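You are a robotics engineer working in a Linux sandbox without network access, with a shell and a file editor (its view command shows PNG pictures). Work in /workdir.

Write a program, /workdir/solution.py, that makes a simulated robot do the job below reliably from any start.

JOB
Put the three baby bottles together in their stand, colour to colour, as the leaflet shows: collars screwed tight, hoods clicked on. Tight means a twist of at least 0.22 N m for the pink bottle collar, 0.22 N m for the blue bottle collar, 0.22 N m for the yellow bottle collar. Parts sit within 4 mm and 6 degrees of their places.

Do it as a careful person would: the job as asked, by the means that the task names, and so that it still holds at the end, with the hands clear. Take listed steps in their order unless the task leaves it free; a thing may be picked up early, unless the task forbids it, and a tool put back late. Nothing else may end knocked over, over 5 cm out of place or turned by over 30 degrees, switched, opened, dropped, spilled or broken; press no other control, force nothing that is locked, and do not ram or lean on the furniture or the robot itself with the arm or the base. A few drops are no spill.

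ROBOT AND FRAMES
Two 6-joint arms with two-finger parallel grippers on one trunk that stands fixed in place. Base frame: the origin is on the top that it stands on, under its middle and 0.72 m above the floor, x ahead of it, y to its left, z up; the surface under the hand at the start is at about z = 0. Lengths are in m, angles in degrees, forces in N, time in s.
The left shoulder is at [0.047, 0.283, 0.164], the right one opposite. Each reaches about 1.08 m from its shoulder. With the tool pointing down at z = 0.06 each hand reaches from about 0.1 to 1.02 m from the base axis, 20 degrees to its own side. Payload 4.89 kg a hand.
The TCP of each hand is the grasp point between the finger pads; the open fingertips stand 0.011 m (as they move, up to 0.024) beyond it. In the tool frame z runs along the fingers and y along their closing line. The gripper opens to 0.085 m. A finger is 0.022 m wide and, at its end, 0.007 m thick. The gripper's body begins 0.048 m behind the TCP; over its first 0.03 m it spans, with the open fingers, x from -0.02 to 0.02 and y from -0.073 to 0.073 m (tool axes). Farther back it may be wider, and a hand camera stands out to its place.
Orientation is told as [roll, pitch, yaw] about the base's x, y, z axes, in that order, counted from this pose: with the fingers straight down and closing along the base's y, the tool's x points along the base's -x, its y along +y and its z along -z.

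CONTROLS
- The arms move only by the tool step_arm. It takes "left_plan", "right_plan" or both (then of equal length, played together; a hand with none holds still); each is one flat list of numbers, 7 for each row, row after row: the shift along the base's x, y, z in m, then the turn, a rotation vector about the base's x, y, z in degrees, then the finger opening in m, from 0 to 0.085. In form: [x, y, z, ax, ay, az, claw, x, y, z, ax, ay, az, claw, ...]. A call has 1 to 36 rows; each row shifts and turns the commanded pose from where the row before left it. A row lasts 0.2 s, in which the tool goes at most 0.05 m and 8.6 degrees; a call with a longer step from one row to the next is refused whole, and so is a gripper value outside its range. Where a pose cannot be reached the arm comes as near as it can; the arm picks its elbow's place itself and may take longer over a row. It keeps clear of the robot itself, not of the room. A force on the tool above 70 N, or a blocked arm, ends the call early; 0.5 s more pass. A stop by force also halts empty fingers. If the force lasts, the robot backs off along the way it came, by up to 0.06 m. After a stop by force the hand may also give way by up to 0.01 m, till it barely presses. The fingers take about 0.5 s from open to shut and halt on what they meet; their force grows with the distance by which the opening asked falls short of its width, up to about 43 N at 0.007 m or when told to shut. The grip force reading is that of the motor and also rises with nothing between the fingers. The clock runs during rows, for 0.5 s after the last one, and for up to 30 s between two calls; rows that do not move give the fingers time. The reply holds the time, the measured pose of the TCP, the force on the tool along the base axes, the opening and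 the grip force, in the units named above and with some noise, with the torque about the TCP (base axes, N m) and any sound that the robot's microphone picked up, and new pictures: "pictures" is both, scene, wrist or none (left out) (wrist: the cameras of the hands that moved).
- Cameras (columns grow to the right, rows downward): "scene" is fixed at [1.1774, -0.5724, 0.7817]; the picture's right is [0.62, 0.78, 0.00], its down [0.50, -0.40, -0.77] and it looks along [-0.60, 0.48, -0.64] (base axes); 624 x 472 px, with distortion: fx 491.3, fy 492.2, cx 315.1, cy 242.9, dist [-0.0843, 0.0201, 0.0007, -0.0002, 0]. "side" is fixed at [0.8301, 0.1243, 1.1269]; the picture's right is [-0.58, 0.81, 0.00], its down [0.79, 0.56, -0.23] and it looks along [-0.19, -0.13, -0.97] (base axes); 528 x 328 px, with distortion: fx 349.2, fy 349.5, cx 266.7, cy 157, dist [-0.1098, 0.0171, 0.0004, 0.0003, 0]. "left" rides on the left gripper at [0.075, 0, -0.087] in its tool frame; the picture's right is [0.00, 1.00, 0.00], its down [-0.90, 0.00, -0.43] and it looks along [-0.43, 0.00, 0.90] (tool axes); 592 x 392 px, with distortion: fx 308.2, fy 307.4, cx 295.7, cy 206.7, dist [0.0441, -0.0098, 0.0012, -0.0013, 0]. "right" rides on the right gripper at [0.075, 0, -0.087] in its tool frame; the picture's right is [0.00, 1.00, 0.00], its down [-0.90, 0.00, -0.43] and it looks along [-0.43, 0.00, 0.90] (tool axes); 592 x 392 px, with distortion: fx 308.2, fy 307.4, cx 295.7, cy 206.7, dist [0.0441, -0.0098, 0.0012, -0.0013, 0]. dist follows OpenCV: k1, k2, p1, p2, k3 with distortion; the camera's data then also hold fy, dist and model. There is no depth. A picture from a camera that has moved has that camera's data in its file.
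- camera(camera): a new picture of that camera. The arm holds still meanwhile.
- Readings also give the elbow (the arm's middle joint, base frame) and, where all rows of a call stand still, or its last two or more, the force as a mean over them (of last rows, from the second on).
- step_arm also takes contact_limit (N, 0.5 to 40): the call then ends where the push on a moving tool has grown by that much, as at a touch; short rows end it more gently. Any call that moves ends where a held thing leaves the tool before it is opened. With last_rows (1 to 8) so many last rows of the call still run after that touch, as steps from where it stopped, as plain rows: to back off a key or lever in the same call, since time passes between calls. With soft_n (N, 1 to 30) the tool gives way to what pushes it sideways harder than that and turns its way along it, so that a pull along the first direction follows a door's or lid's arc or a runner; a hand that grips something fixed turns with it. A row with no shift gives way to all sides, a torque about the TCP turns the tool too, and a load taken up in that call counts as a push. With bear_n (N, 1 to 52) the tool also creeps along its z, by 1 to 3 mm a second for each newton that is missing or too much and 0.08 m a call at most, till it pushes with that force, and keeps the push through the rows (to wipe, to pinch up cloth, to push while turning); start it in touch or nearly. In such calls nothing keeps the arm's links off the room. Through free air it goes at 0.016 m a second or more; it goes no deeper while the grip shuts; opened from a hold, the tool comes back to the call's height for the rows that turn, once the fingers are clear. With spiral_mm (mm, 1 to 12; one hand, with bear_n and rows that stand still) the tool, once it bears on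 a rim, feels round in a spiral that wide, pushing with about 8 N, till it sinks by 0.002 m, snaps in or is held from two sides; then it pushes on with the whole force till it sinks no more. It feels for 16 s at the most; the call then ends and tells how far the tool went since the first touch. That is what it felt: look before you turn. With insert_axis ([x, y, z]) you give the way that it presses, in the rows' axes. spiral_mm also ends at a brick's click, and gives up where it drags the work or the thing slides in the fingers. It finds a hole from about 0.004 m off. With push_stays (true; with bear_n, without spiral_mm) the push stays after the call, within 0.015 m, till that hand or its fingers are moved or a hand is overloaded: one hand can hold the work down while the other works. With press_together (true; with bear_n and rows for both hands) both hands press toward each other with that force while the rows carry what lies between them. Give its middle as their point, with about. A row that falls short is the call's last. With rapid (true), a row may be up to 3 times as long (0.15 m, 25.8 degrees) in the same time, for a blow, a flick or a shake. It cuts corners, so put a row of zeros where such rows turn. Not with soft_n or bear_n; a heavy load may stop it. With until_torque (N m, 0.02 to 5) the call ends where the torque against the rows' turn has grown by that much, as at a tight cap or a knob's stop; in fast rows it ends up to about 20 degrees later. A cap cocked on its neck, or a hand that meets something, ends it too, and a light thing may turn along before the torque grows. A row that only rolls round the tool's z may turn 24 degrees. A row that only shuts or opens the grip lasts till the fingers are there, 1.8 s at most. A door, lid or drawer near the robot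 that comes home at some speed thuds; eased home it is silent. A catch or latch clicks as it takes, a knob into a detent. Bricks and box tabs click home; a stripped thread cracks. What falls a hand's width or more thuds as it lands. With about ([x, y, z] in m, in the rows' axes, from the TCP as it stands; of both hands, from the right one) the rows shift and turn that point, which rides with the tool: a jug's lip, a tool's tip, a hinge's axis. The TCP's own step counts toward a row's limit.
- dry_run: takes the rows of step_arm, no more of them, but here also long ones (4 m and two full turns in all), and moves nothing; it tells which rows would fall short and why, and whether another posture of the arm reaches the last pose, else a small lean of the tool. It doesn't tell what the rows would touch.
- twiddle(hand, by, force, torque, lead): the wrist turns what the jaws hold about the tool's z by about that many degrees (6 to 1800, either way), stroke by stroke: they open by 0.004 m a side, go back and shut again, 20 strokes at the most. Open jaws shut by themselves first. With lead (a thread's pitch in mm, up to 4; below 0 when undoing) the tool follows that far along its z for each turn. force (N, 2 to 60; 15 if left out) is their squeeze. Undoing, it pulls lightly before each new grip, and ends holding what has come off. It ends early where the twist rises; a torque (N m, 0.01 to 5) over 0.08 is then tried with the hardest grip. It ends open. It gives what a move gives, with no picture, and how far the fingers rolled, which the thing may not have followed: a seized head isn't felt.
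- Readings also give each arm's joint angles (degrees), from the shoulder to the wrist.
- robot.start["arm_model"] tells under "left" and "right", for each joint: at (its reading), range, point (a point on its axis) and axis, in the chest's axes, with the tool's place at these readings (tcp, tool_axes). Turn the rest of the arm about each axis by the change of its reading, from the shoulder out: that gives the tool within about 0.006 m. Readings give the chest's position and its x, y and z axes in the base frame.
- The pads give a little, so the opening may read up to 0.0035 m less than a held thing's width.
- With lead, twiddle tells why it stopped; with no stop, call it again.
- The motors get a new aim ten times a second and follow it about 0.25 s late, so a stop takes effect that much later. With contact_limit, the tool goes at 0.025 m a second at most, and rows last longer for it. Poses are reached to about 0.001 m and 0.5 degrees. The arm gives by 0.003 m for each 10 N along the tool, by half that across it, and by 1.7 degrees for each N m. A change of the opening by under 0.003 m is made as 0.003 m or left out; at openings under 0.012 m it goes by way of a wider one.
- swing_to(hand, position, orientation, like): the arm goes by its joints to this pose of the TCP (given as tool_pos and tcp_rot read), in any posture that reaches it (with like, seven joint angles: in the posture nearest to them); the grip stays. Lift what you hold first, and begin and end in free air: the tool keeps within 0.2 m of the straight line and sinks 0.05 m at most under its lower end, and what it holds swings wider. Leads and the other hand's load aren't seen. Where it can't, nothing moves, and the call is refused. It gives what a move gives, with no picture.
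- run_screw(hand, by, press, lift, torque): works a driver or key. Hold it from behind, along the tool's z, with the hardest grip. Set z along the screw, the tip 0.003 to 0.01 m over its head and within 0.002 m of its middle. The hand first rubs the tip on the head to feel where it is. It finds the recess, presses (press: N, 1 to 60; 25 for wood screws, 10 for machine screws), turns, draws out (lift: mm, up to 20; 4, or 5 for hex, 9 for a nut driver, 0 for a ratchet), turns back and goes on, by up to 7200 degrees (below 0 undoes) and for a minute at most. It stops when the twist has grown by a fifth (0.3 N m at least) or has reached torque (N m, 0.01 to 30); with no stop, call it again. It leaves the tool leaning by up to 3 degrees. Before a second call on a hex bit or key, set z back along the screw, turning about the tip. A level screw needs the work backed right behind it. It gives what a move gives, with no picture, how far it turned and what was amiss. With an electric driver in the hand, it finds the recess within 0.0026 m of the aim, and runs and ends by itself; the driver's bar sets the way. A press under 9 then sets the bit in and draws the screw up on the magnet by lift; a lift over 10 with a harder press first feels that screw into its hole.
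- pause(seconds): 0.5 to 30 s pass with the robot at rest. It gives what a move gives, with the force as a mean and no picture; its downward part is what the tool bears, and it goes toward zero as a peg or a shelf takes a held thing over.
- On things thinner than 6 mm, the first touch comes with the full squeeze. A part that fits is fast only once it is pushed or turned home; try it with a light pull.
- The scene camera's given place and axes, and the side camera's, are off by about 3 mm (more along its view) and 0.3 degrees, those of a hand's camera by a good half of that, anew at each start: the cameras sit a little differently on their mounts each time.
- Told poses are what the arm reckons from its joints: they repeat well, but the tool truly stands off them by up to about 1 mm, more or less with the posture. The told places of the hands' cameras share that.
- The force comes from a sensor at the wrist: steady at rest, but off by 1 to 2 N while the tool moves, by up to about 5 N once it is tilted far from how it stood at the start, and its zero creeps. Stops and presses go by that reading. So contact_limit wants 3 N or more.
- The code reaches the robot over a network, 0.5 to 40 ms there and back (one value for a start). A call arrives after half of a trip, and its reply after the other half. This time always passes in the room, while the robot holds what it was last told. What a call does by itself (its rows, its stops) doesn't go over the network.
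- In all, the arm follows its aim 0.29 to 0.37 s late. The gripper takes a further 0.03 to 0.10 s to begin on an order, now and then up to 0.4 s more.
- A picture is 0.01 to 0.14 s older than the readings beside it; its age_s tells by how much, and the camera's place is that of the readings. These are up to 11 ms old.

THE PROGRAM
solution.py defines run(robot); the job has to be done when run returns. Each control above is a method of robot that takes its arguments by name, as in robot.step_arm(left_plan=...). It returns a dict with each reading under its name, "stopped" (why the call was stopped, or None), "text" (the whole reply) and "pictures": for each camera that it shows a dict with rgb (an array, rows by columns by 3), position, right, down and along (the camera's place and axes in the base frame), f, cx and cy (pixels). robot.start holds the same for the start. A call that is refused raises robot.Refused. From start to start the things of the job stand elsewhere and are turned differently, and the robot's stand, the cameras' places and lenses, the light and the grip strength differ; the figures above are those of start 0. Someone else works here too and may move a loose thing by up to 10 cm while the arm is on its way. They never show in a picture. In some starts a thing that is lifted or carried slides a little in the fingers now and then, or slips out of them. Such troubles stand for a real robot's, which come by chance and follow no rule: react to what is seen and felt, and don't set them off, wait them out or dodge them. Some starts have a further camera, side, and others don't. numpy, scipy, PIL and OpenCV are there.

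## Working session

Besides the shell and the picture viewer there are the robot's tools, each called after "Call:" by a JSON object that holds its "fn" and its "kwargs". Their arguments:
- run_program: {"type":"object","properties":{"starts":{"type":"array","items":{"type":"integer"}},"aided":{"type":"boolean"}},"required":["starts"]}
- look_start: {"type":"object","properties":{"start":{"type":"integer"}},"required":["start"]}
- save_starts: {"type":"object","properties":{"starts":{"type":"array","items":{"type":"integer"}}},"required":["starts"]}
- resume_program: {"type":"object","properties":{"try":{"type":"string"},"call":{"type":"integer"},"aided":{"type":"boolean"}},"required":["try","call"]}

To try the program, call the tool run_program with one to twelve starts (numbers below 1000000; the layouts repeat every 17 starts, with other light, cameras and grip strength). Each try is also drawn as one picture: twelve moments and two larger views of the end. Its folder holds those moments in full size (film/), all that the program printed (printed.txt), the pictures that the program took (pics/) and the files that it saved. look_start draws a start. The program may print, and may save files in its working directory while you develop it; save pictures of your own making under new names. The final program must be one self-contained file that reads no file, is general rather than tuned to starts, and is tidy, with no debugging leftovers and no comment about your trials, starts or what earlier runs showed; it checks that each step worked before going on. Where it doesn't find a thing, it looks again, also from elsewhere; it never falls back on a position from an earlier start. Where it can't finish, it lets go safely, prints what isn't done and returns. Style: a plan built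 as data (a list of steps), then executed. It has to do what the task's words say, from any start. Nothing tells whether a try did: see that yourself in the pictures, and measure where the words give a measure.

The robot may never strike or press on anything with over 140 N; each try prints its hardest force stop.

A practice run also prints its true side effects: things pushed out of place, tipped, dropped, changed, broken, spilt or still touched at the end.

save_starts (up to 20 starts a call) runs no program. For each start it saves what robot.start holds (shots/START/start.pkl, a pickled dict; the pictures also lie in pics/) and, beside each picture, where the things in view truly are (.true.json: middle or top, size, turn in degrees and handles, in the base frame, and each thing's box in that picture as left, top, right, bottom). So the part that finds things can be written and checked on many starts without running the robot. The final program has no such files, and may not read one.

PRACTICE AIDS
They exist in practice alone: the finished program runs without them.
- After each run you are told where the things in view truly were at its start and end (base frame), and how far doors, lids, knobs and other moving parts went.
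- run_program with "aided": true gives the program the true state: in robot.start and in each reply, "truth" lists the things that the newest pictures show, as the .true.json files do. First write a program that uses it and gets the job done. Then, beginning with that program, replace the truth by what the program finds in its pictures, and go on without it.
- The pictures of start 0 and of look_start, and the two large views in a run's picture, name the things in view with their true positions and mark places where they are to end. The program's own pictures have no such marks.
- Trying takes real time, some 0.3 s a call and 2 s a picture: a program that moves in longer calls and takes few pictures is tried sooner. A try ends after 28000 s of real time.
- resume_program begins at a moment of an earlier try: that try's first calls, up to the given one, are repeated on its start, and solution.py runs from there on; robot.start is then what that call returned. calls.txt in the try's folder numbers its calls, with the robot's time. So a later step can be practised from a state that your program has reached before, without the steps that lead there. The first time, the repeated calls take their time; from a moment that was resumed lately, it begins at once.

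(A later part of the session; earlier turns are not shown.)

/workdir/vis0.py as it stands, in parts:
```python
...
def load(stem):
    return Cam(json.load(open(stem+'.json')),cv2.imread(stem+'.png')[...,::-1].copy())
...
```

View /workdir/v/a.png

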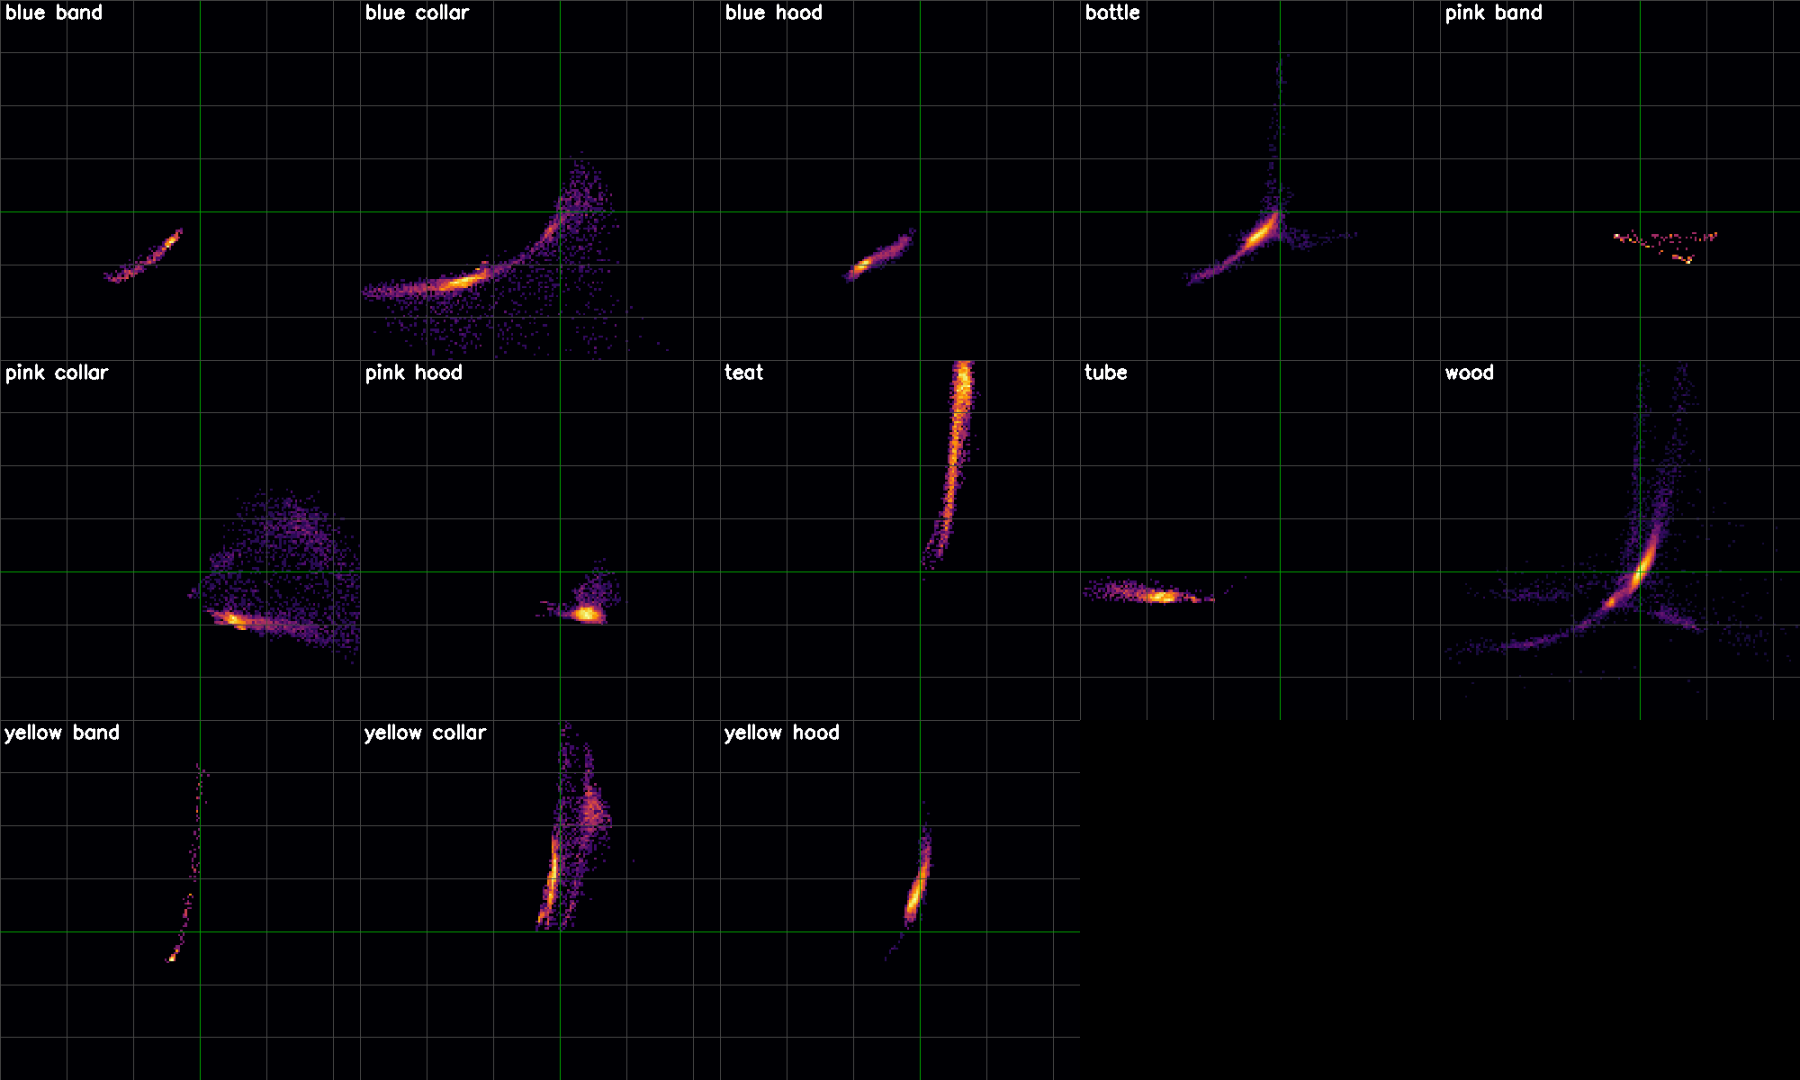

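```bash
mkdir -p /workdir/src; cd /workdir/src; cat > a_head.py <<'E'
"""Assemble three baby bottles in their stand, in the order of the leaflet.

The hand cameras survey the table, and known shapes are fitted to the pictures. Every move is
checked against that model of the table. Each part is measured before it is gripped, in the
hand, and again after it has been put in place. Lengths are in metres, angles in degrees.
"""
import itertools
from collections import namedtuple
from dataclasses import dataclass, field, replace

import cv2
import numpy as np
from scipy import ndimage
from scipy.sparse.csgraph import dijkstra
from scipy.spatial.transform import Rotation

MM = 1e-3
UP = np.array([0.0, 0.0, 1.0])
TOOL_DOWN = np.diag([-1.0, 1.0, -1.0])
COLOURS = ("pink", "blue", "yellow")


class Trouble(Exception):
    """An attempt went wrong; another one may work."""


# ---------------------------------------------------------------------------- geometry

def unit(v):
    return v / np.maximum(np.linalg.norm(v, axis=-1, keepdims=True), 1e-12)


def dot(a, b):
    return np.sum(a * b, axis=-1)


def norm(v):
    return np.linalg.norm(v, axis=-1)


def turn(rotation_vector):
    return Rotation.from_rotvec(rotation_vector, degrees=True).as_matrix()


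def heading(angle):
    """Level unit vector at this angle from the base's x."""
    a = np.radians(angle)
    return np.stack([np.cos(a), np.sin(a), 0 * a], axis=-1)


def angle_between(a, b):
    return np.degrees(np.arctan2(norm(np.cross(a, b)), dot(a, b)))


def shortest_turn(a, b):
    """Smallest rotation that takes direction a to direction b."""
    return turn(unit(np.cross(a, b)) * angle_between(a, b))


def frame_around(axis):
    """Rotation matrix whose third column is the axis."""
    x = unit(np.cross(axis, UP if abs(axis[2]) < 0.9 else [0.0, -1.0, 0.0]))
    return np.column_stack([x, np.cross(axis, x), axis])


def tool_axes(yaw, pitch=0.0):
    """Tool orientation; a negative pitch tips the fingers away from the camera's side."""
    return turn(UP * yaw) @ turn([0.0, pitch, 0.0]) @ TOOL_DOWN


@dataclass
class Box:
    centre: np.ndarray
    axes: np.ndarray
    half: np.ndarray

    def bounds(self):
        return self.centre, norm(self.half)

    def distance(self, points):
        q = np.abs((points - self.centre) @ self.axes) - self.half
        return norm(np.maximum(q, 0)) + np.minimum(q.max(axis=-1), 0)


@dataclass
class Cylinder:
    foot: np.ndarray
    axis: np.ndarray
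    radius: float
    height: float

    def bounds(self):
        return self.foot + self.axis * self.height / 2, np.hypot(self.radius, self.height / 2)

    def distance(self, points):
        offset = points - self.foot
        along = offset @ self.axis
        out = np.sqrt(np.maximum(dot(offset, offset) - along ** 2, 0)) - self.radius
        over = np.abs(along - self.height / 2) - self.height / 2
        return (np.hypot(np.maximum(out, 0), np.maximum(over, 0))
                + np.minimum(np.maximum(out, over), 0))


@dataclass
class Capsule:
    start: np.ndarray
    end: np.ndarray
    radius: float

    def bounds(self):
        return (self.start + self.end) / 2, norm(self.end - self.start) / 2 + self.radius

    def distance(self, points):
        span = self.end - self.start
        share = np.clip(dot(points - self.start, span) / (dot(span, span) + 1e-12), 0, 1)
        return norm(points - self.start - share[..., None] * span) - self.radius


def clearance(centres, radii, obstacles, floor=0.0, horizon=0.04):
    """Least gap of each set of spheres to the floor and the obstacles, up to the horizon."""
    gap = centres[..., 2] - floor
    radii = np.broadcast_to(radii, gap.shape)
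    squares = dot(centres, centres)
    for obstacle in obstacles:
        middle, reach = obstacle.bounds()
        near = squares - 2 * (centres @ middle) + middle @ middle < (radii + reach + horizon) ** 2
        if near.any():
            gap[near] = np.minimum(gap[near], obstacle.distance(centres[near]))
    return np.minimum((gap - radii).min(axis=-1), horizon)


E
cat > b_kin.py <<'E'
# ---------------------------------------------------------------------------- the robot's shape

FULL_OPEN = 0.085
CAMERA_AT = np.array([0.075, 0.0, -0.087])
MAST = (Cylinder(np.array([-0.01, 0.0, 0.0]), UP, 0.06, 0.15),
        Capsule(np.array([-0.01, 0.0, 0.1]), np.array([-0.01, 0.0, 1.0]), 0.04))


def fingertip(width):
    """How far the fingertips stand beyond the TCP at this opening."""
    return 0.0105 + np.sqrt(0.0571 ** 2 - (width / 2 - 0.0049) ** 2) - 0.043


def finger_shapes(width, side):
    """Points on one finger, and spheres along its linkage, as rows of x, y, z, radius."""
    inner, tip = width / 2, fingertip(width)
    pad = [(x, y, tip - back, 0) for back in (0, 0.009, 0.018, 0.028, 0.0375)
           for x in (-0.011, 0, 0.011) for y in (inner, inner + 0.0075)]
    pad += [(x, inner + 0.0135, tip - back, 0) for back in (0.005, 0.016, 0.027, 0.0375)
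            for x in (-0.009, 0, 0.009)]
    elbow = (0.056 + 0.07 * width, -0.058 - 0.25 * width)
    chain = np.array([(inner + 0.009, tip - 0.046), (inner + 0.024, tip - 0.046), elbow,
                      (0.035, -0.08)])
    path = np.vstack([np.linspace(a, b, n, endpoint=False)
                      for a, b, n in zip(chain, chain[1:], (1, 5, 2))])
    links = [(x, y, z, 0.009) for y, z in path for x in (-0.007, 0.007)]
    links += [(x, y, z, 0.007) for y, z in np.linspace(chain[0], (0.015, -0.06), 4)[1:]
              for x in (-0.012, 0.012)]
    return np.array(pad) * [1, side, 1, 1], np.array(links) * [1, side, 1, 1]


def hand_spheres(width):
    """The whole hand in the tool frame, as rows of x, y, z, radius."""
    palm = [(x, y, -0.055, 0.008) for x in (-0.01, 0.01) for y in (-0.014, 0, 0.014)]
    palm += [(0, y, z, 0.017) for y in (-0.024, 0, 0.024) for z in (-0.07, -0.09)]
    collar = [(*(0.027 * heading(a)[:2]), -0.109, 0.014) for a in range(0, 360, 45)]
    camera = [(0.079, 0, -0.096, 0.025), (0.05, 0, -0.113, 0.012),
              (-0.04, 0, -0.088, 0.021), (-0.04, 0, -0.105, 0.021)]
    fingers = [shape for side in (-1, 1) for shape in finger_shapes(width, side)]
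    return np.vstack(fingers + [palm, collar, camera])


class Chain:
    """Kinematics of one arm, elbow up. A posture is: heading, lean of the upper arm, bend of
    the elbow, dip of the wrist, swing of the tool and its spin. Postures may be stacked."""

    LOW = np.array([-150.0, -55.0, 12.0, -95.0, 16.0, -171.0])
    HIGH = np.array([150.0, 100.0, 158.0, 130.0, 164.0, 171.0])
    SPHERES_PER_LINK = (4, 12, 4, 14, 5, 5, 6)

    def __init__(self, model, chest):
        point = np.array(model["point"]) + chest
        across = np.array(model["axis"][1])
        offset = (point - point[0]) @ across
        flat = point - offset[:, None] * across
        tool_z = np.array(model["axis"][6])
        tcp = np.array(model["tcp"]) + chest
        self.base = point[0]
        self.shoulder_offset, self.wrist_offset = offset[1], offset[5]
        self.upper, self.fore = norm(flat[3] - flat[1]), norm(flat[4] - flat[3])
        self.wrist = abs((tcp - point[5]) @ np.array(model["axis"][5]))
        self.hand = abs((tcp - point[5]) @ tool_z)

    def solve(self, position, axes):
        """Postures for tool poses; rows of NaN where a pose is out of reach."""
        tool_x, tool_z = axes[..., 0], axes[..., 2]
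        centre = position - self.hand * tool_z - self.base
        with np.errstate(invalid="ignore"):
            head = np.degrees(np.arctan2(centre[..., 1], centre[..., 0])
                              - np.arcsin(self.wrist_offset / norm(centre[..., :2])))
            ahead, across = heading(head), heading(head + 90)
            link = unit(np.cross(tool_z, across))
            out = dot(centre - self.wrist * link, ahead)
            high = (centre - self.wrist * link)[..., 2]
            bend = np.arccos((out ** 2 + high ** 2 - self.upper ** 2 - self.fore ** 2)
                             / (2 * self.upper * self.fore))
        lean = np.arctan2(out, high) - np.arctan2(self.fore * np.sin(bend),
                                                  self.upper + self.fore * np.cos(bend))
        dip = np.arctan2(-link[..., 2], dot(link, ahead))
        spin = np.arctan2(-dot(tool_x, np.cross(tool_z, link)), -dot(tool_x, link))
        return np.stack([head, np.degrees(lean), np.degrees(bend), np.degrees(dip),
                         angle_between(tool_z, across), np.degrees(spin)], axis=-1)

    def slack(self, posture):
        """Degrees left to the nearest joint limit; negative beyond it or out of reach."""
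        pitch = posture[..., 1] + posture[..., 2] - posture[..., 3]
        slack = np.minimum(np.minimum(posture - self.LOW, self.HIGH - posture).min(axis=-1),
                           np.minimum(pitch + 55, 260 - pitch))
        return np.nan_to_num(slack, nan=-1.0)

    def frames(self, posture):
        """The tool's position and axes, and the links as capsules."""
        head, lean, bend, dip, swing, spin = np.moveaxis(np.radians(posture)[..., None], -2, 0)
        ahead, across = heading(posture[..., 0]), heading(posture[..., 0] + 90)
        elbow = self.base + self.upper * (np.sin(lean) * ahead + np.cos(lean) * UP)
        first = elbow + self.fore * (np.sin(lean + bend) * ahead + np.cos(lean + bend) * UP)
        link = np.cos(dip) * ahead - np.sin(dip) * UP
        second = first + self.wrist_offset * across
        third = second + self.wrist * link
        z = np.cos(swing) * across + np.sin(swing) * np.cross(across, link)
        x = -np.cos(spin) * link - np.sin(spin) * np.cross(z, link)
        side = self.shoulder_offset * across
        links = (Capsule(self.base + 0 * side, self.base + 1.15 * side, 0.064),
                 Capsule(self.base + side, elbow + side, 0.054),
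                 Capsule(elbow + 1.15 * side, elbow, 0.064),
                 Capsule(elbow, first, 0.046),
                 Capsule(first - 0.15 * side, second, 0.048),
                 Capsule(second - 0.02 * link, third, 0.048),
                 Capsule(third - 0.02 * z, third + (self.hand - 0.128) * z, 0.044))
        return third + self.hand * z, np.stack([x, np.cross(z, x), z], axis=-1), links

    def pedestal(self):
        return Cylinder(self.base * [1, 1, 0], UP, 0.078, 0.23)

    def link_spheres(self, links):
        centres = [np.linspace(link.start, link.end, count, axis=-2)
                   for link, count in zip(links, self.SPHERES_PER_LINK)]
        radii = np.repeat([link.radius for link in links], self.SPHERES_PER_LINK)
        return np.concatenate(centres, axis=-2), radii

    def clearance(self, posture, spheres, obstacles, floor=0.0):
        """Least gap of the arm, with these spheres on its tool, to the room and to itself."""
        position, axes, links = self.frames(posture)
        hand = position[:, None] + spheres[:, :3] @ np.swapaxes(axes, 1, 2)
        centres, radii = self.link_spheres(links)
        gap = np.minimum(clearance(hand, spheres[:, 3], [*obstacles, self.pedestal()], floor),
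                         clearance(centres, radii, obstacles, min(floor, 0.05)))
        bulky = spheres[:, 3] > 0.0085
        for link in links[:2] + links[3:5]:
            own = Capsule(link.start[:, None], link.end[:, None], link.radius)
            gap = np.minimum(gap, (own.distance(hand[:, bulky]) - spheres[bulky, 3]).min(axis=1))
        return gap


E
cd ..; cat > t_kin.py <<'E'
exec(open('src/a_head.py').read()+open('src/b_kin.py').read())
import pickle,time
d=pickle.load(open('shots/0/start.pkl','rb'))
for side,tests in (('left',[([0.506, 0.2433, 0.2814],[0,0,0.1]),([0.3652, -0.1, 0.1852],[0.2, -30.1, -175.2])]),('right',[([0.6044, -0.3217, 0.2687],[0,0,0]),([0.4555, -0.0028, 0.0734],[0.2, 70.0, -8.1]),([0.5494, 0.0001, 0.2695],[-178.8, 69.3, 91.4])])):
    c=Chain(d['arm_model'][side],np.array(d['chest position']));print(vars(c))
    for p,r in tests:
        R=Rotation.from_euler('xyz',r,degrees=True).as_matrix()@TOOL_DOWN
        q=c.solve(np.array(p),R);P,A,l=c.frames(q);print(np.round(q,1),round(q[1]+q[2]-q[3],1),np.abs(P-p).max(),np.abs(A-R).max(),c.slack(q),c.clearance(q[None],hand_spheres(.05),MAST))
t=time.time();c.clearance(np.tile(q,(1000,1)),hand_spheres(.05),MAST*10);print(time.time()-t,hand_spheres(.05).shape,[round(fingertip(w),4) for w in (0,.011,.025,.05,.085)])
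E
python3 t_kin.py
```

```text
{'base': array([0.0599, 0.42  , 0.164 ]), 'shoulder_offset': np.float64(-0.13802095999999997), 'wrist_offset': np.float64(-0.13397680999999997), 'upper': np.float64(0.42499069916036714), 'fore': np.float64(0.39202883750490236), 'wrist': np.float64(0.09995653000000002), 'hand': np.float64(0.24198166000000002)}
[ -5.4  -3.5 103.   -0.   90.   -5.5] 99.5 0.0 1.1102230246251565e-16 51.51252143371288 [0.04]
[-38.4  25.5  81.4  22.8 110.2 140.8] 84.2 5.551115123125783e-17 4.440892098500626e-16 30.1566764217161 [0.04]
{'base': array([ 0.0599, -0.42  ,  0.164 ]), 'shoulder_offset': np.float64(0.1380107), 'wrist_offset': np.float64(0.13401802999999995), 'upper': np.float64(0.42507477731890764), 'fore': np.float64(0.39202003597590007), 'wrist': np.float64(0.10005154000000001), 'hand': np.float64(0.24208935000000004)}
[-3.8  7.  94.  -0.  90.  -3.8] 101.0 0.0 1.1102230246251565e-16 62.02852161200507 [0.04]
[21.2 51.3 66.3 67.3 62.4 10.9] 50.3 1.249000902703301e-16 1.1102230246251565e-16 46.43796081808245 [0.04]
[   6.8   50.8   84.5 -162.8   21.7 -108. ] 298.1 1.1102230246251565e-16 2.7755575615628914e-16 -67.81426019840208 [0.04]
0.05926942825317383 (152, 4) [np.float64(0.0244), np.float64(0.0246), np.float64(0.0241), np.float64(0.0209), np.float64(0.0105)]
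```

```bash
cd /workdir && ls && cat src/a_head.py && cat src/b_kin.py
```

```text
colstat.py
lib0.py
mont.py
pics
runs
shots
solution.py
src
start0
t_kin.py
v
vis0.py
"""Assemble three baby bottles in their stand, in the order of the leaflet.

The hand cameras survey the table, and known shapes are fitted to the pictures. Every move is
checked against that model of the table. Each part is measured before it is gripped, in the
hand, and again after it has been put in place. Lengths are in metres, angles in degrees.
"""
import itertools
from collections import namedtuple
from dataclasses import dataclass, field, replace

import cv2
import numpy as np
from scipy import ndimage
from scipy.sparse.csgraph import dijkstra
from scipy.spatial.transform import Rotation

MM = 1e-3
UP = np.array([0.0, 0.0, 1.0])
TOOL_DOWN = np.diag([-1.0, 1.0, -1.0])
COLOURS = ("pink", "blue", "yellow")


class Trouble(Exception):
    """An attempt went wrong; another one may work."""


# ---------------------------------------------------------------------------- geometry

def unit(v):
    return v / np.maximum(np.linalg.norm(v, axis=-1, keepdims=True), 1e-12)


def dot(a, b):
    return np.sum(a * b, axis=-1)


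def norm(v):
    return np.linalg.norm(v, axis=-1)


def turn(rotation_vector):
    return Rotation.from_rotvec(rotation_vector, degrees=True).as_matrix()


def heading(angle):
    """Level unit vector at this angle from the base's x."""
    a = np.radians(angle)
    return np.stack([np.cos(a), np.sin(a), 0 * a], axis=-1)


def angle_between(a, b):
    return np.degrees(np.arctan2(norm(np.cross(a, b)), dot(a, b)))


def shortest_turn(a, b):
    """Smallest rotation that takes direction a to direction b."""
    return turn(unit(np.cross(a, b)) * angle_between(a, b))


def frame_around(axis):
    """Rotation matrix whose third column is the axis."""
    x = unit(np.cross(axis, UP if abs(axis[2]) < 0.9 else [0.0, -1.0, 0.0]))
    return np.column_stack([x, np.cross(axis, x), axis])


def tool_axes(yaw, pitch=0.0):
    """Tool orientation; a negative pitch tips the fingers away from the camera's side."""
    return turn(UP * yaw) @ turn([0.0, pitch, 0.0]) @ TOOL_DOWN


@dataclass
class Box:
    centre: np.ndarray
    axes: np.ndarray
    half: np.ndarray

    def bounds(self):
        return self.centre, norm(self.half)

    def distance(self, points):
        q = np.abs((points - self.centre) @ self.axes) - self.half
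        return norm(np.maximum(q, 0)) + np.minimum(q.max(axis=-1), 0)


@dataclass
class Cylinder:
    foot: np.ndarray
    axis: np.ndarray
    radius: float
    height: float

    def bounds(self):
        return self.foot + self.axis * self.height / 2, np.hypot(self.radius, self.height / 2)

    def distance(self, points):
        offset = points - self.foot
        along = offset @ self.axis
        out = np.sqrt(np.maximum(dot(offset, offset) - along ** 2, 0)) - self.radius
        over = np.abs(along - self.height / 2) - self.height / 2
        return (np.hypot(np.maximum(out, 0), np.maximum(over, 0))
                + np.minimum(np.maximum(out, over), 0))


@dataclass
class Capsule:
    start: np.ndarray
    end: np.ndarray
    radius: float

    def bounds(self):
        return (self.start + self.end) / 2, norm(self.end - self.start) / 2 + self.radius

    def distance(self, points):
        span = self.end - self.start
        share = np.clip(dot(points - self.start, span) / (dot(span, span) + 1e-12), 0, 1)
        return norm(points - self.start - share[..., None] * span) - self.radius


def clearance(centres, radii, obstacles, floor=0.0, horizon=0.04):
    """Least gap of each set of spheres to the floor and the obstacles, up to the horizon."""
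    gap = centres[..., 2] - floor
    radii = np.broadcast_to(radii, gap.shape)
    squares = dot(centres, centres)
    for obstacle in obstacles:
        middle, reach = obstacle.bounds()
        near = squares - 2 * (centres @ middle) + middle @ middle < (radii + reach + horizon) ** 2
        if near.any():
            gap[near] = np.minimum(gap[near], obstacle.distance(centres[near]))
    return np.minimum((gap - radii).min(axis=-1), horizon)


# ---------------------------------------------------------------------------- the robot's shape

FULL_OPEN = 0.085
CAMERA_AT = np.array([0.075, 0.0, -0.087])
MAST = (Cylinder(np.array([-0.01, 0.0, 0.0]), UP, 0.06, 0.15),
        Capsule(np.array([-0.01, 0.0, 0.1]), np.array([-0.01, 0.0, 1.0]), 0.04))


def fingertip(width):
    """How far the fingertips stand beyond the TCP at this opening."""
    return 0.0105 + np.sqrt(0.0571 ** 2 - (width / 2 - 0.0049) ** 2) - 0.043


def finger_shapes(width, side):
    """Points on one finger, and spheres along its linkage, as rows of x, y, z, radius."""
    inner, tip = width / 2, fingertip(width)
    pad = [(x, y, tip - back, 0) for back in (0, 0.009, 0.018, 0.028, 0.0375)
           for x in (-0.011, 0, 0.011) for y in (inner, inner + 0.0075)]
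    pad += [(x, inner + 0.0135, tip - back, 0) for back in (0.005, 0.016, 0.027, 0.0375)
            for x in (-0.009, 0, 0.009)]
    elbow = (0.056 + 0.07 * width, -0.058 - 0.25 * width)
    chain = np.array([(inner + 0.009, tip - 0.046), (inner + 0.024, tip - 0.046), elbow,
                      (0.035, -0.08)])
    path = np.vstack([np.linspace(a, b, n, endpoint=False)
                      for a, b, n in zip(chain, chain[1:], (1, 5, 2))])
    links = [(x, y, z, 0.009) for y, z in path for x in (-0.007, 0.007)]
    links += [(x, y, z, 0.007) for y, z in np.linspace(chain[0], (0.015, -0.06), 4)[1:]
              for x in (-0.012, 0.012)]
    return np.array(pad) * [1, side, 1, 1], np.array(links) * [1, side, 1, 1]


def hand_spheres(width):
    """The whole hand in the tool frame, as rows of x, y, z, radius."""
    palm = [(x, y, -0.055, 0.008) for x in (-0.01, 0.01) for y in (-0.014, 0, 0.014)]
    palm += [(0, y, z, 0.017) for y in (-0.024, 0, 0.024) for z in (-0.07, -0.09)]
    collar = [(*(0.027 * heading(a)[:2]), -0.109, 0.014) for a in range(0, 360, 45)]
    camera = [(0.079, 0, -0.096, 0.025), (0.05, 0, -0.113, 0.012),
              (-0.04, 0, -0.088, 0.021), (-0.04, 0, -0.105, 0.021)]
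    fingers = [shape for side in (-1, 1) for shape in finger_shapes(width, side)]
    return np.vstack(fingers + [palm, collar, camera])


class Chain:
    """Kinematics of one arm, elbow up. A posture is: heading, lean of the upper arm, bend of
    the elbow, dip of the wrist, swing of the tool and its spin. Postures may be stacked."""

    LOW = np.array([-150.0, -55.0, 12.0, -95.0, 16.0, -171.0])
    HIGH = np.array([150.0, 100.0, 158.0, 130.0, 164.0, 171.0])
    SPHERES_PER_LINK = (4, 12, 4, 14, 5, 5, 6)

    def __init__(self, model, chest):
        point = np.array(model["point"]) + chest
        across = np.array(model["axis"][1])
        offset = (point - point[0]) @ across
        flat = point - offset[:, None] * across
        tool_z = np.array(model["axis"][6])
        tcp = np.array(model["tcp"]) + chest
        self.base = point[0]
        self.shoulder_offset, self.wrist_offset = offset[1], offset[5]
        self.upper, self.fore = norm(flat[3] - flat[1]), norm(flat[4] - flat[3])
        self.wrist = abs((tcp - point[5]) @ np.array(model["axis"][5]))
        self.hand = abs((tcp - point[5]) @ tool_z)

    def solve(self, position, axes):
        """Postures for tool poses; rows of NaN where a pose is out of reach."""
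        tool_x, tool_z = axes[..., 0], axes[..., 2]
        centre = position - self.hand * tool_z - self.base
        with np.errstate(invalid="ignore"):
            head = np.degrees(np.arctan2(centre[..., 1], centre[..., 0])
                              - np.arcsin(self.wrist_offset / norm(centre[..., :2])))
            ahead, across = heading(head), heading(head + 90)
            link = unit(np.cross(tool_z, across))
            out = dot(centre - self.wrist * link, ahead)
            high = (centre - self.wrist * link)[..., 2]
            bend = np.arccos((out ** 2 + high ** 2 - self.upper ** 2 - self.fore ** 2)
                             / (2 * self.upper * self.fore))
        lean = np.arctan2(out, high) - np.arctan2(self.fore * np.sin(bend),
                                                  self.upper + self.fore * np.cos(bend))
        dip = np.arctan2(-link[..., 2], dot(link, ahead))
        spin = np.arctan2(-dot(tool_x, np.cross(tool_z, link)), -dot(tool_x, link))
        return np.stack([head, np.degrees(lean), np.degrees(bend), np.degrees(dip),
                         angle_between(tool_z, across), np.degrees(spin)], axis=-1)

    def slack(self, posture):
        """Degrees left to the nearest joint limit; negative beyond it or out of reach."""
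        pitch = posture[..., 1] + posture[..., 2] - posture[..., 3]
        slack = np.minimum(np.minimum(posture - self.LOW, self.HIGH - posture).min(axis=-1),
                           np.minimum(pitch + 55, 260 - pitch))
        return np.nan_to_num(slack, nan=-1.0)

    def frames(self, posture):
        """The tool's position and axes, and the links as capsules."""
        head, lean, bend, dip, swing, spin = np.moveaxis(np.radians(posture)[..., None], -2, 0)
        ahead, across = heading(posture[..., 0]), heading(posture[..., 0] + 90)
        elbow = self.base + self.upper * (np.sin(lean) * ahead + np.cos(lean) * UP)
        first = elbow + self.fore * (np.sin(lean + bend) * ahead + np.cos(lean + bend) * UP)
        link = np.cos(dip) * ahead - np.sin(dip) * UP
        second = first + self.wrist_offset * across
        third = second + self.wrist * link
        z = np.cos(swing) * across + np.sin(swing) * np.cross(across, link)
        x = -np.cos(spin) * link - np.sin(spin) * np.cross(z, link)
        side = self.shoulder_offset * across
        links = (Capsule(self.base + 0 * side, self.base + 1.15 * side, 0.064),
                 Capsule(self.base + side, elbow + side, 0.054),
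                 Capsule(elbow + 1.15 * side, elbow, 0.064),
                 Capsule(elbow, first, 0.046),
                 Capsule(first - 0.15 * side, second, 0.048),
                 Capsule(second - 0.02 * link, third, 0.048),
                 Capsule(third - 0.02 * z, third + (self.hand - 0.128) * z, 0.044))
        return third + self.hand * z, np.stack([x, np.cross(z, x), z], axis=-1), links

    def pedestal(self):
        return Cylinder(self.base * [1, 1, 0], UP, 0.078, 0.23)

    def link_spheres(self, links):
        centres = [np.linspace(link.start, link.end, count, axis=-2)
                   for link, count in zip(links, self.SPHERES_PER_LINK)]
        radii = np.repeat([link.radius for link in links], self.SPHERES_PER_LINK)
        return np.concatenate(centres, axis=-2), radii

    def clearance(self, posture, spheres, obstacles, floor=0.0):
        """Least gap of the arm, with these spheres on its tool, to the room and to itself."""
        position, axes, links = self.frames(posture)
        hand = position[:, None] + spheres[:, :3] @ np.swapaxes(axes, 1, 2)
        centres, radii = self.link_spheres(links)
        gap = np.minimum(clearance(hand, spheres[:, 3], [*obstacles, self.pedestal()], floor),
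                         clearance(centres, radii, obstacles, min(floor, 0.05)))
        bulky = spheres[:, 3] > 0.0085
        for link in links[:2] + links[3:5]:
            own = Capsule(link.start[:, None], link.end[:, None], link.radius)
            gap = np.minimum(gap, (own.distance(hand[:, bulky]) - spheres[bulky, 3]).min(axis=1))
        return gap
```

```bash
cd /workdir && cat vis0.py mont.py lib0.py && ls runs shots | head -100 && cat solution.py
```

```text
import numpy as np,cv2,json
class Cam:
    def __init__(s,d,rgb=None):
        s.p=np.array(d['position'],float);R=np.array([d['right'],d['down'],d['along']],float)
        u,_,v=np.linalg.svd(R);s.R=u@v
        s.K=np.array([[d['f'],0,d['cx']],[0,d.get('fy',d['f']),d['cy']],[0,0,1]]);s.dist=np.array(d.get('dist',[0]*5),float)
        s.rgb=d.get('rgb') if rgb is None else rgb
    def px(s,P):
        q=(np.asarray(P)-s.p)@s.R.T;x=q[...,0]/q[...,2];y=q[...,1]/q[...,2];k1,k2,p1,p2,k3=s.dist
        r=x*x+y*y;g=1+r*(k1+r*(k2+r*k3))
        return np.stack([s.K[0,0]*(x*g+2*p1*x*y+p2*(r+2*x*x))+s.K[0,2],s.K[1,1]*(y*g+p1*(r+2*y*y)+2*p2*x*y)+s.K[1,2]],-1)
def load(stem):
    return Cam(json.load(open(stem+'.json')),cv2.imread(stem+'.png')[...,::-1].copy())
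def rect(c,o,ex,ey,xr,yr,sc=10):
    xs=np.arange(xr[0],xr[1],1/sc);ys=np.arange(yr[1],yr[0],-1/sc)
    P=np.array(o)+1e-3*(xs[None,:,None]*np.array(ex)+ys[:,None,None]*np.array(ey))
    uv=c.px(P).astype(np.float32)
    im=cv2.remap(c.rgb[...,::-1].copy(),uv[...,0],uv[...,1],cv2.INTER_CUBIC)
    g=im.copy()
    for x in range(int(np.ceil(xr[0]/5))*5,xr[1],5):
        X=int((x-xr[0])*sc);cv2.line(g,(X,0),(X,9999),(255,255,255) if x%10 else (0,0,0),1)
        if x%10==0:cv2.putText(im,str(x),(X+2,12),0,0.45,(0,0,255),1)
    for y in range(int(np.ceil(yr[0]/5))*5,yr[1],5):
        Y=int((yr[1]-y)*sc);cv2.line(g,(0,Y),(9999,Y),(255,255,255) if y%10 else (0,0,0),1)
        if y%10==0:cv2.putText(im,str(y),(2,Y-2),0,0.45,(0,0,255),1)
    return cv2.addWeighted(im,0.75,g,0.25,0)
def side(c,o,a,xr,yr,sc=10):
    a=np.array(a,float);v=c.p-np.array(o);ex=np.cross(a,v);ex/=np.linalg.norm(ex)
    return rect(c,o,ex,a,xr,yr,sc)
import sys,cv2,numpy as np
def mont(files,cols,out,scale=1.0):
    ims=[cv2.imread(f) if isinstance(f,str) else f for f in files]
    ims=[cv2.resize(i,None,fx=scale,fy=scale,interpolation=cv2.INTER_CUBIC if scale>1 else cv2.INTER_AREA) for i in ims]
    h=max(i.shape[0] for i in ims);w=max(i.shape[1] for i in ims)
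    rows=(len(ims)+cols-1)//cols
    M=np.zeros((rows*h,cols*w,3),np.uint8)
    for k,i in enumerate(ims):
        M[k//cols*h:k//cols*h+i.shape[0],k%cols*w:k%cols*w+i.shape[1]]=i
    cv2.imwrite(out,M)
if __name__=='__main__':
    mont(sys.argv[4:],int(sys.argv[2]),sys.argv[1],float(sys.argv[3]))
import numpy as np, cv2, pickle, json
from scipy.spatial.transform import Rotation as Rot
R0=np.diag([-1.,1.,-1.])
def rpy2R(r): return Rot.from_euler('xyz',r,degrees=True).as_matrix()@R0
def R2rpy(R): return Rot.from_matrix(R@R0.T).as_euler('xyz',degrees=True)
class Arm:
    def __init__(s,robot,side):
        s.r=robot;s.side=side;s.upd(robot.start);s.p=s.mp.copy();s.R=s.mR.copy();s.w=min(0.085,robot.start[side+'_gripper_width'])
    def upd(s,d):
        s.d=d;s.mp=np.array(d[s.side+'_tool_pos']);s.mR=rpy2R(d[s.side+'_tcp_rot'])
    def rows(s,p,R,w,v=0.045,a=8.0,n=1):
        dp=np.array(p)-s.p;rv=Rot.from_matrix(R@s.R.T).as_rotvec(degrees=True)
        n=int(max(n,np.ceil(np.linalg.norm(dp)/v),np.ceil(np.linalg.norm(rv)/a)))
        return [list(dp/n)+list(rv/n)+[w]]*n
    def go(s,p=None,R=None,w=None,v=0.045,a=8.0,n=1,still=0,**kw):
        p=s.p if p is None else np.array(p,float);R=s.R if R is None else R;w=s.w if w is None else w
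        rows=s.rows(p,R,w,v,a,n)+[[0]*6+[w]]*still
        while rows:
            d=s.r.step_arm(**{s.side+'_plan':[float(x) for r in rows[:36] for x in r]},**kw);rows=rows[36:]
            if d['stopped']:break
        s.upd(d);s.w=w
        if 'out of reach' in d['text']: print('SHORT',[l for l in d['text'].split('\n') if 'out of reach' in l])
        if d['stopped'] or 'out of reach' in d['text']: s.p=s.mp.copy();s.R=s.mR.copy()
        else: s.p=p.copy();s.R=R
        return d
    def pic(s): return s.r.camera(camera=s.side)
CAM=np.array([0.075,0,-0.087]);CAL=np.array([-0.429,0,0.903])
def look_pose(target,yaw,pitch,dist,up=10):
    R=Rot.from_euler('z',yaw,degrees=True).as_matrix()@rpy2R([0,pitch,0])
    a=np.radians(25.4-up)
    return np.array(target)-R@(CAM+dist*np.array([-np.sin(a),0,np.cos(a)])),R
def brief(d,side,tag=''):
    extra=[l for l in d['text'].split('\n') if not any(l.startswith(k) for k in ('time_s','left_','right_','chest','left joints','right joints'))]
    print(tag,d['time_s'],d[side+'_tool_pos'],d[side+'_tcp_rot'],'F',d[side+'_ft_force'],'T',d[side+'_wrist_torque'],'w',d[side+'_gripper_width'],d[side+'_gripper_force'],[e[:150] for e in extra])
def tru(d,near,r=0.04):
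    for t in d.get('truth',[]):
        if np.hypot(t['centre'][0]-near[0],t['centre'][1]-near[1])<r: print('    ',t['name'],t['centre'],t['yaw'],t['tilt'],t['foot_top_z'])
runs:
002_start1
003_start0
004_start5
005_start5
006_start5
007_start5
008_start5
009_start5

shots:
0
1
10
11
12
13
14
15
16
17
18
19
2
20
21
22
23
24
25
26
27
28
29
3
30
31
32
33
34
35
36
37
38
39
4
40
41
42
43
44
45
46
47
48
49
5
50
6
62
64
7
79
8
81
9
96
98
import numpy as np, cv2, pickle, json
from scipy.spatial.transform import Rotation as Rot
R0=np.diag([-1.,1.,-1.])
def rpy2R(r): return Rot.from_euler('xyz',r,degrees=True).as_matrix()@R0
def R2rpy(R): return Rot.from_matrix(R@R0.T).as_euler('xyz',degrees=True)
class Arm:
    def __init__(s,robot,side):
        s.r=robot;s.side=side;s.upd(robot.start);s.p=s.mp.copy();s.R=s.mR.copy();s.w=min(0.085,robot.start[side+'_gripper_width'])
    def upd(s,d):
        s.d=d;s.mp=np.array(d[s.side+'_tool_pos']);s.mR=rpy2R(d[s.side+'_tcp_rot'])
    def rows(s,p,R,w,v=0.045,a=8.0,n=1):
        dp=np.array(p)-s.p;rv=Rot.from_matrix(R@s.R.T).as_rotvec(degrees=True)
        n=int(max(n,np.ceil(np.linalg.norm(dp)/v),np.ceil(np.linalg.norm(rv)/a)))
        return [list(dp/n)+list(rv/n)+[w]]*n
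    def go(s,p=None,R=None,w=None,v=0.045,a=8.0,n=1,still=0,**kw):
        p=s.p if p is None else np.array(p,float);R=s.R if R is None else R;w=s.w if w is None else w
        rows=s.rows(p,R,w,v,a,n)+[[0]*6+[w]]*still
        while rows:
            d=s.r.step_arm(**{s.side+'_plan':[float(x) for r in rows[:36] for x in r]},**kw);rows=rows[36:]
            if d['stopped']:break
        s.upd(d);s.w=w
        if 'out of reach' in d['text']: print('SHORT',[l for l in d['text'].split('\n') if 'out of reach' in l])
        if d['stopped'] or 'out of reach' in d['text']: s.p=s.mp.copy();s.R=s.mR.copy()
        else: s.p=p.copy();s.R=R
        return d
    def pic(s): return s.r.camera(camera=s.side)
CAM=np.array([0.075,0,-0.087]);CAL=np.array([-0.429,0,0.903])
def look_pose(target,yaw,pitch,dist,up=10):
    R=Rot.from_euler('z',yaw,degrees=True).as_matrix()@rpy2R([0,pitch,0])
    a=np.radians(25.4-up)
    return np.array(target)-R@(CAM+dist*np.array([-np.sin(a),0,np.cos(a)])),R
def brief(d,side,tag=''):
    extra=[l for l in d['text'].split('\n') if not any(l.startswith(k) for k in ('time_s','left_','right_','chest','left joints','right joints'))]
    print(tag,d['time_s'],d[side+'_tool_pos'],d[side+'_tcp_rot'],'F',d[side+'_ft_force'],'T',d[side+'_wrist_torque'],'w',d[side+'_gripper_width'],d[side+'_gripper_force'],[e[:150] for e in extra])
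def tru(d,near,r=0.04):
    for t in d.get('truth',[]):
        if np.hypot(t['centre'][0]-near[0],t['centre'][1]-near[1])<r: print('    ',t['name'],t['centre'],t['yaw'],t['tilt'],t['foot_top_z'])
def run(robot):
    L=Arm(robot,'left');Rr=Arm(robot,'right')
    L.go([0.62,0.2,0.22],rpy2R([0,0,0]))
    Rr.go([0.62,-0.2,0.35],rpy2R([0,0,90]))
    Rr.go([0.62,0.03,0.36],rpy2R([0,-50,90]));print(Rr.d['right_joint angles'])
    out=[]
    for yaw,w in ((0,0.085),(0,0.05),(90,0.085),(90,0.05),(90,0.011),(-90,0.05),(-170,0.05)):
        d=L.go(R=rpy2R([0,0,yaw]),w=w,still=3);Rr.pic();out.append([d['left_tool_pos'],d['left_tcp_rot'],d['left_gripper_width']])
    json.dump(out,open('hand.json','w'))
```

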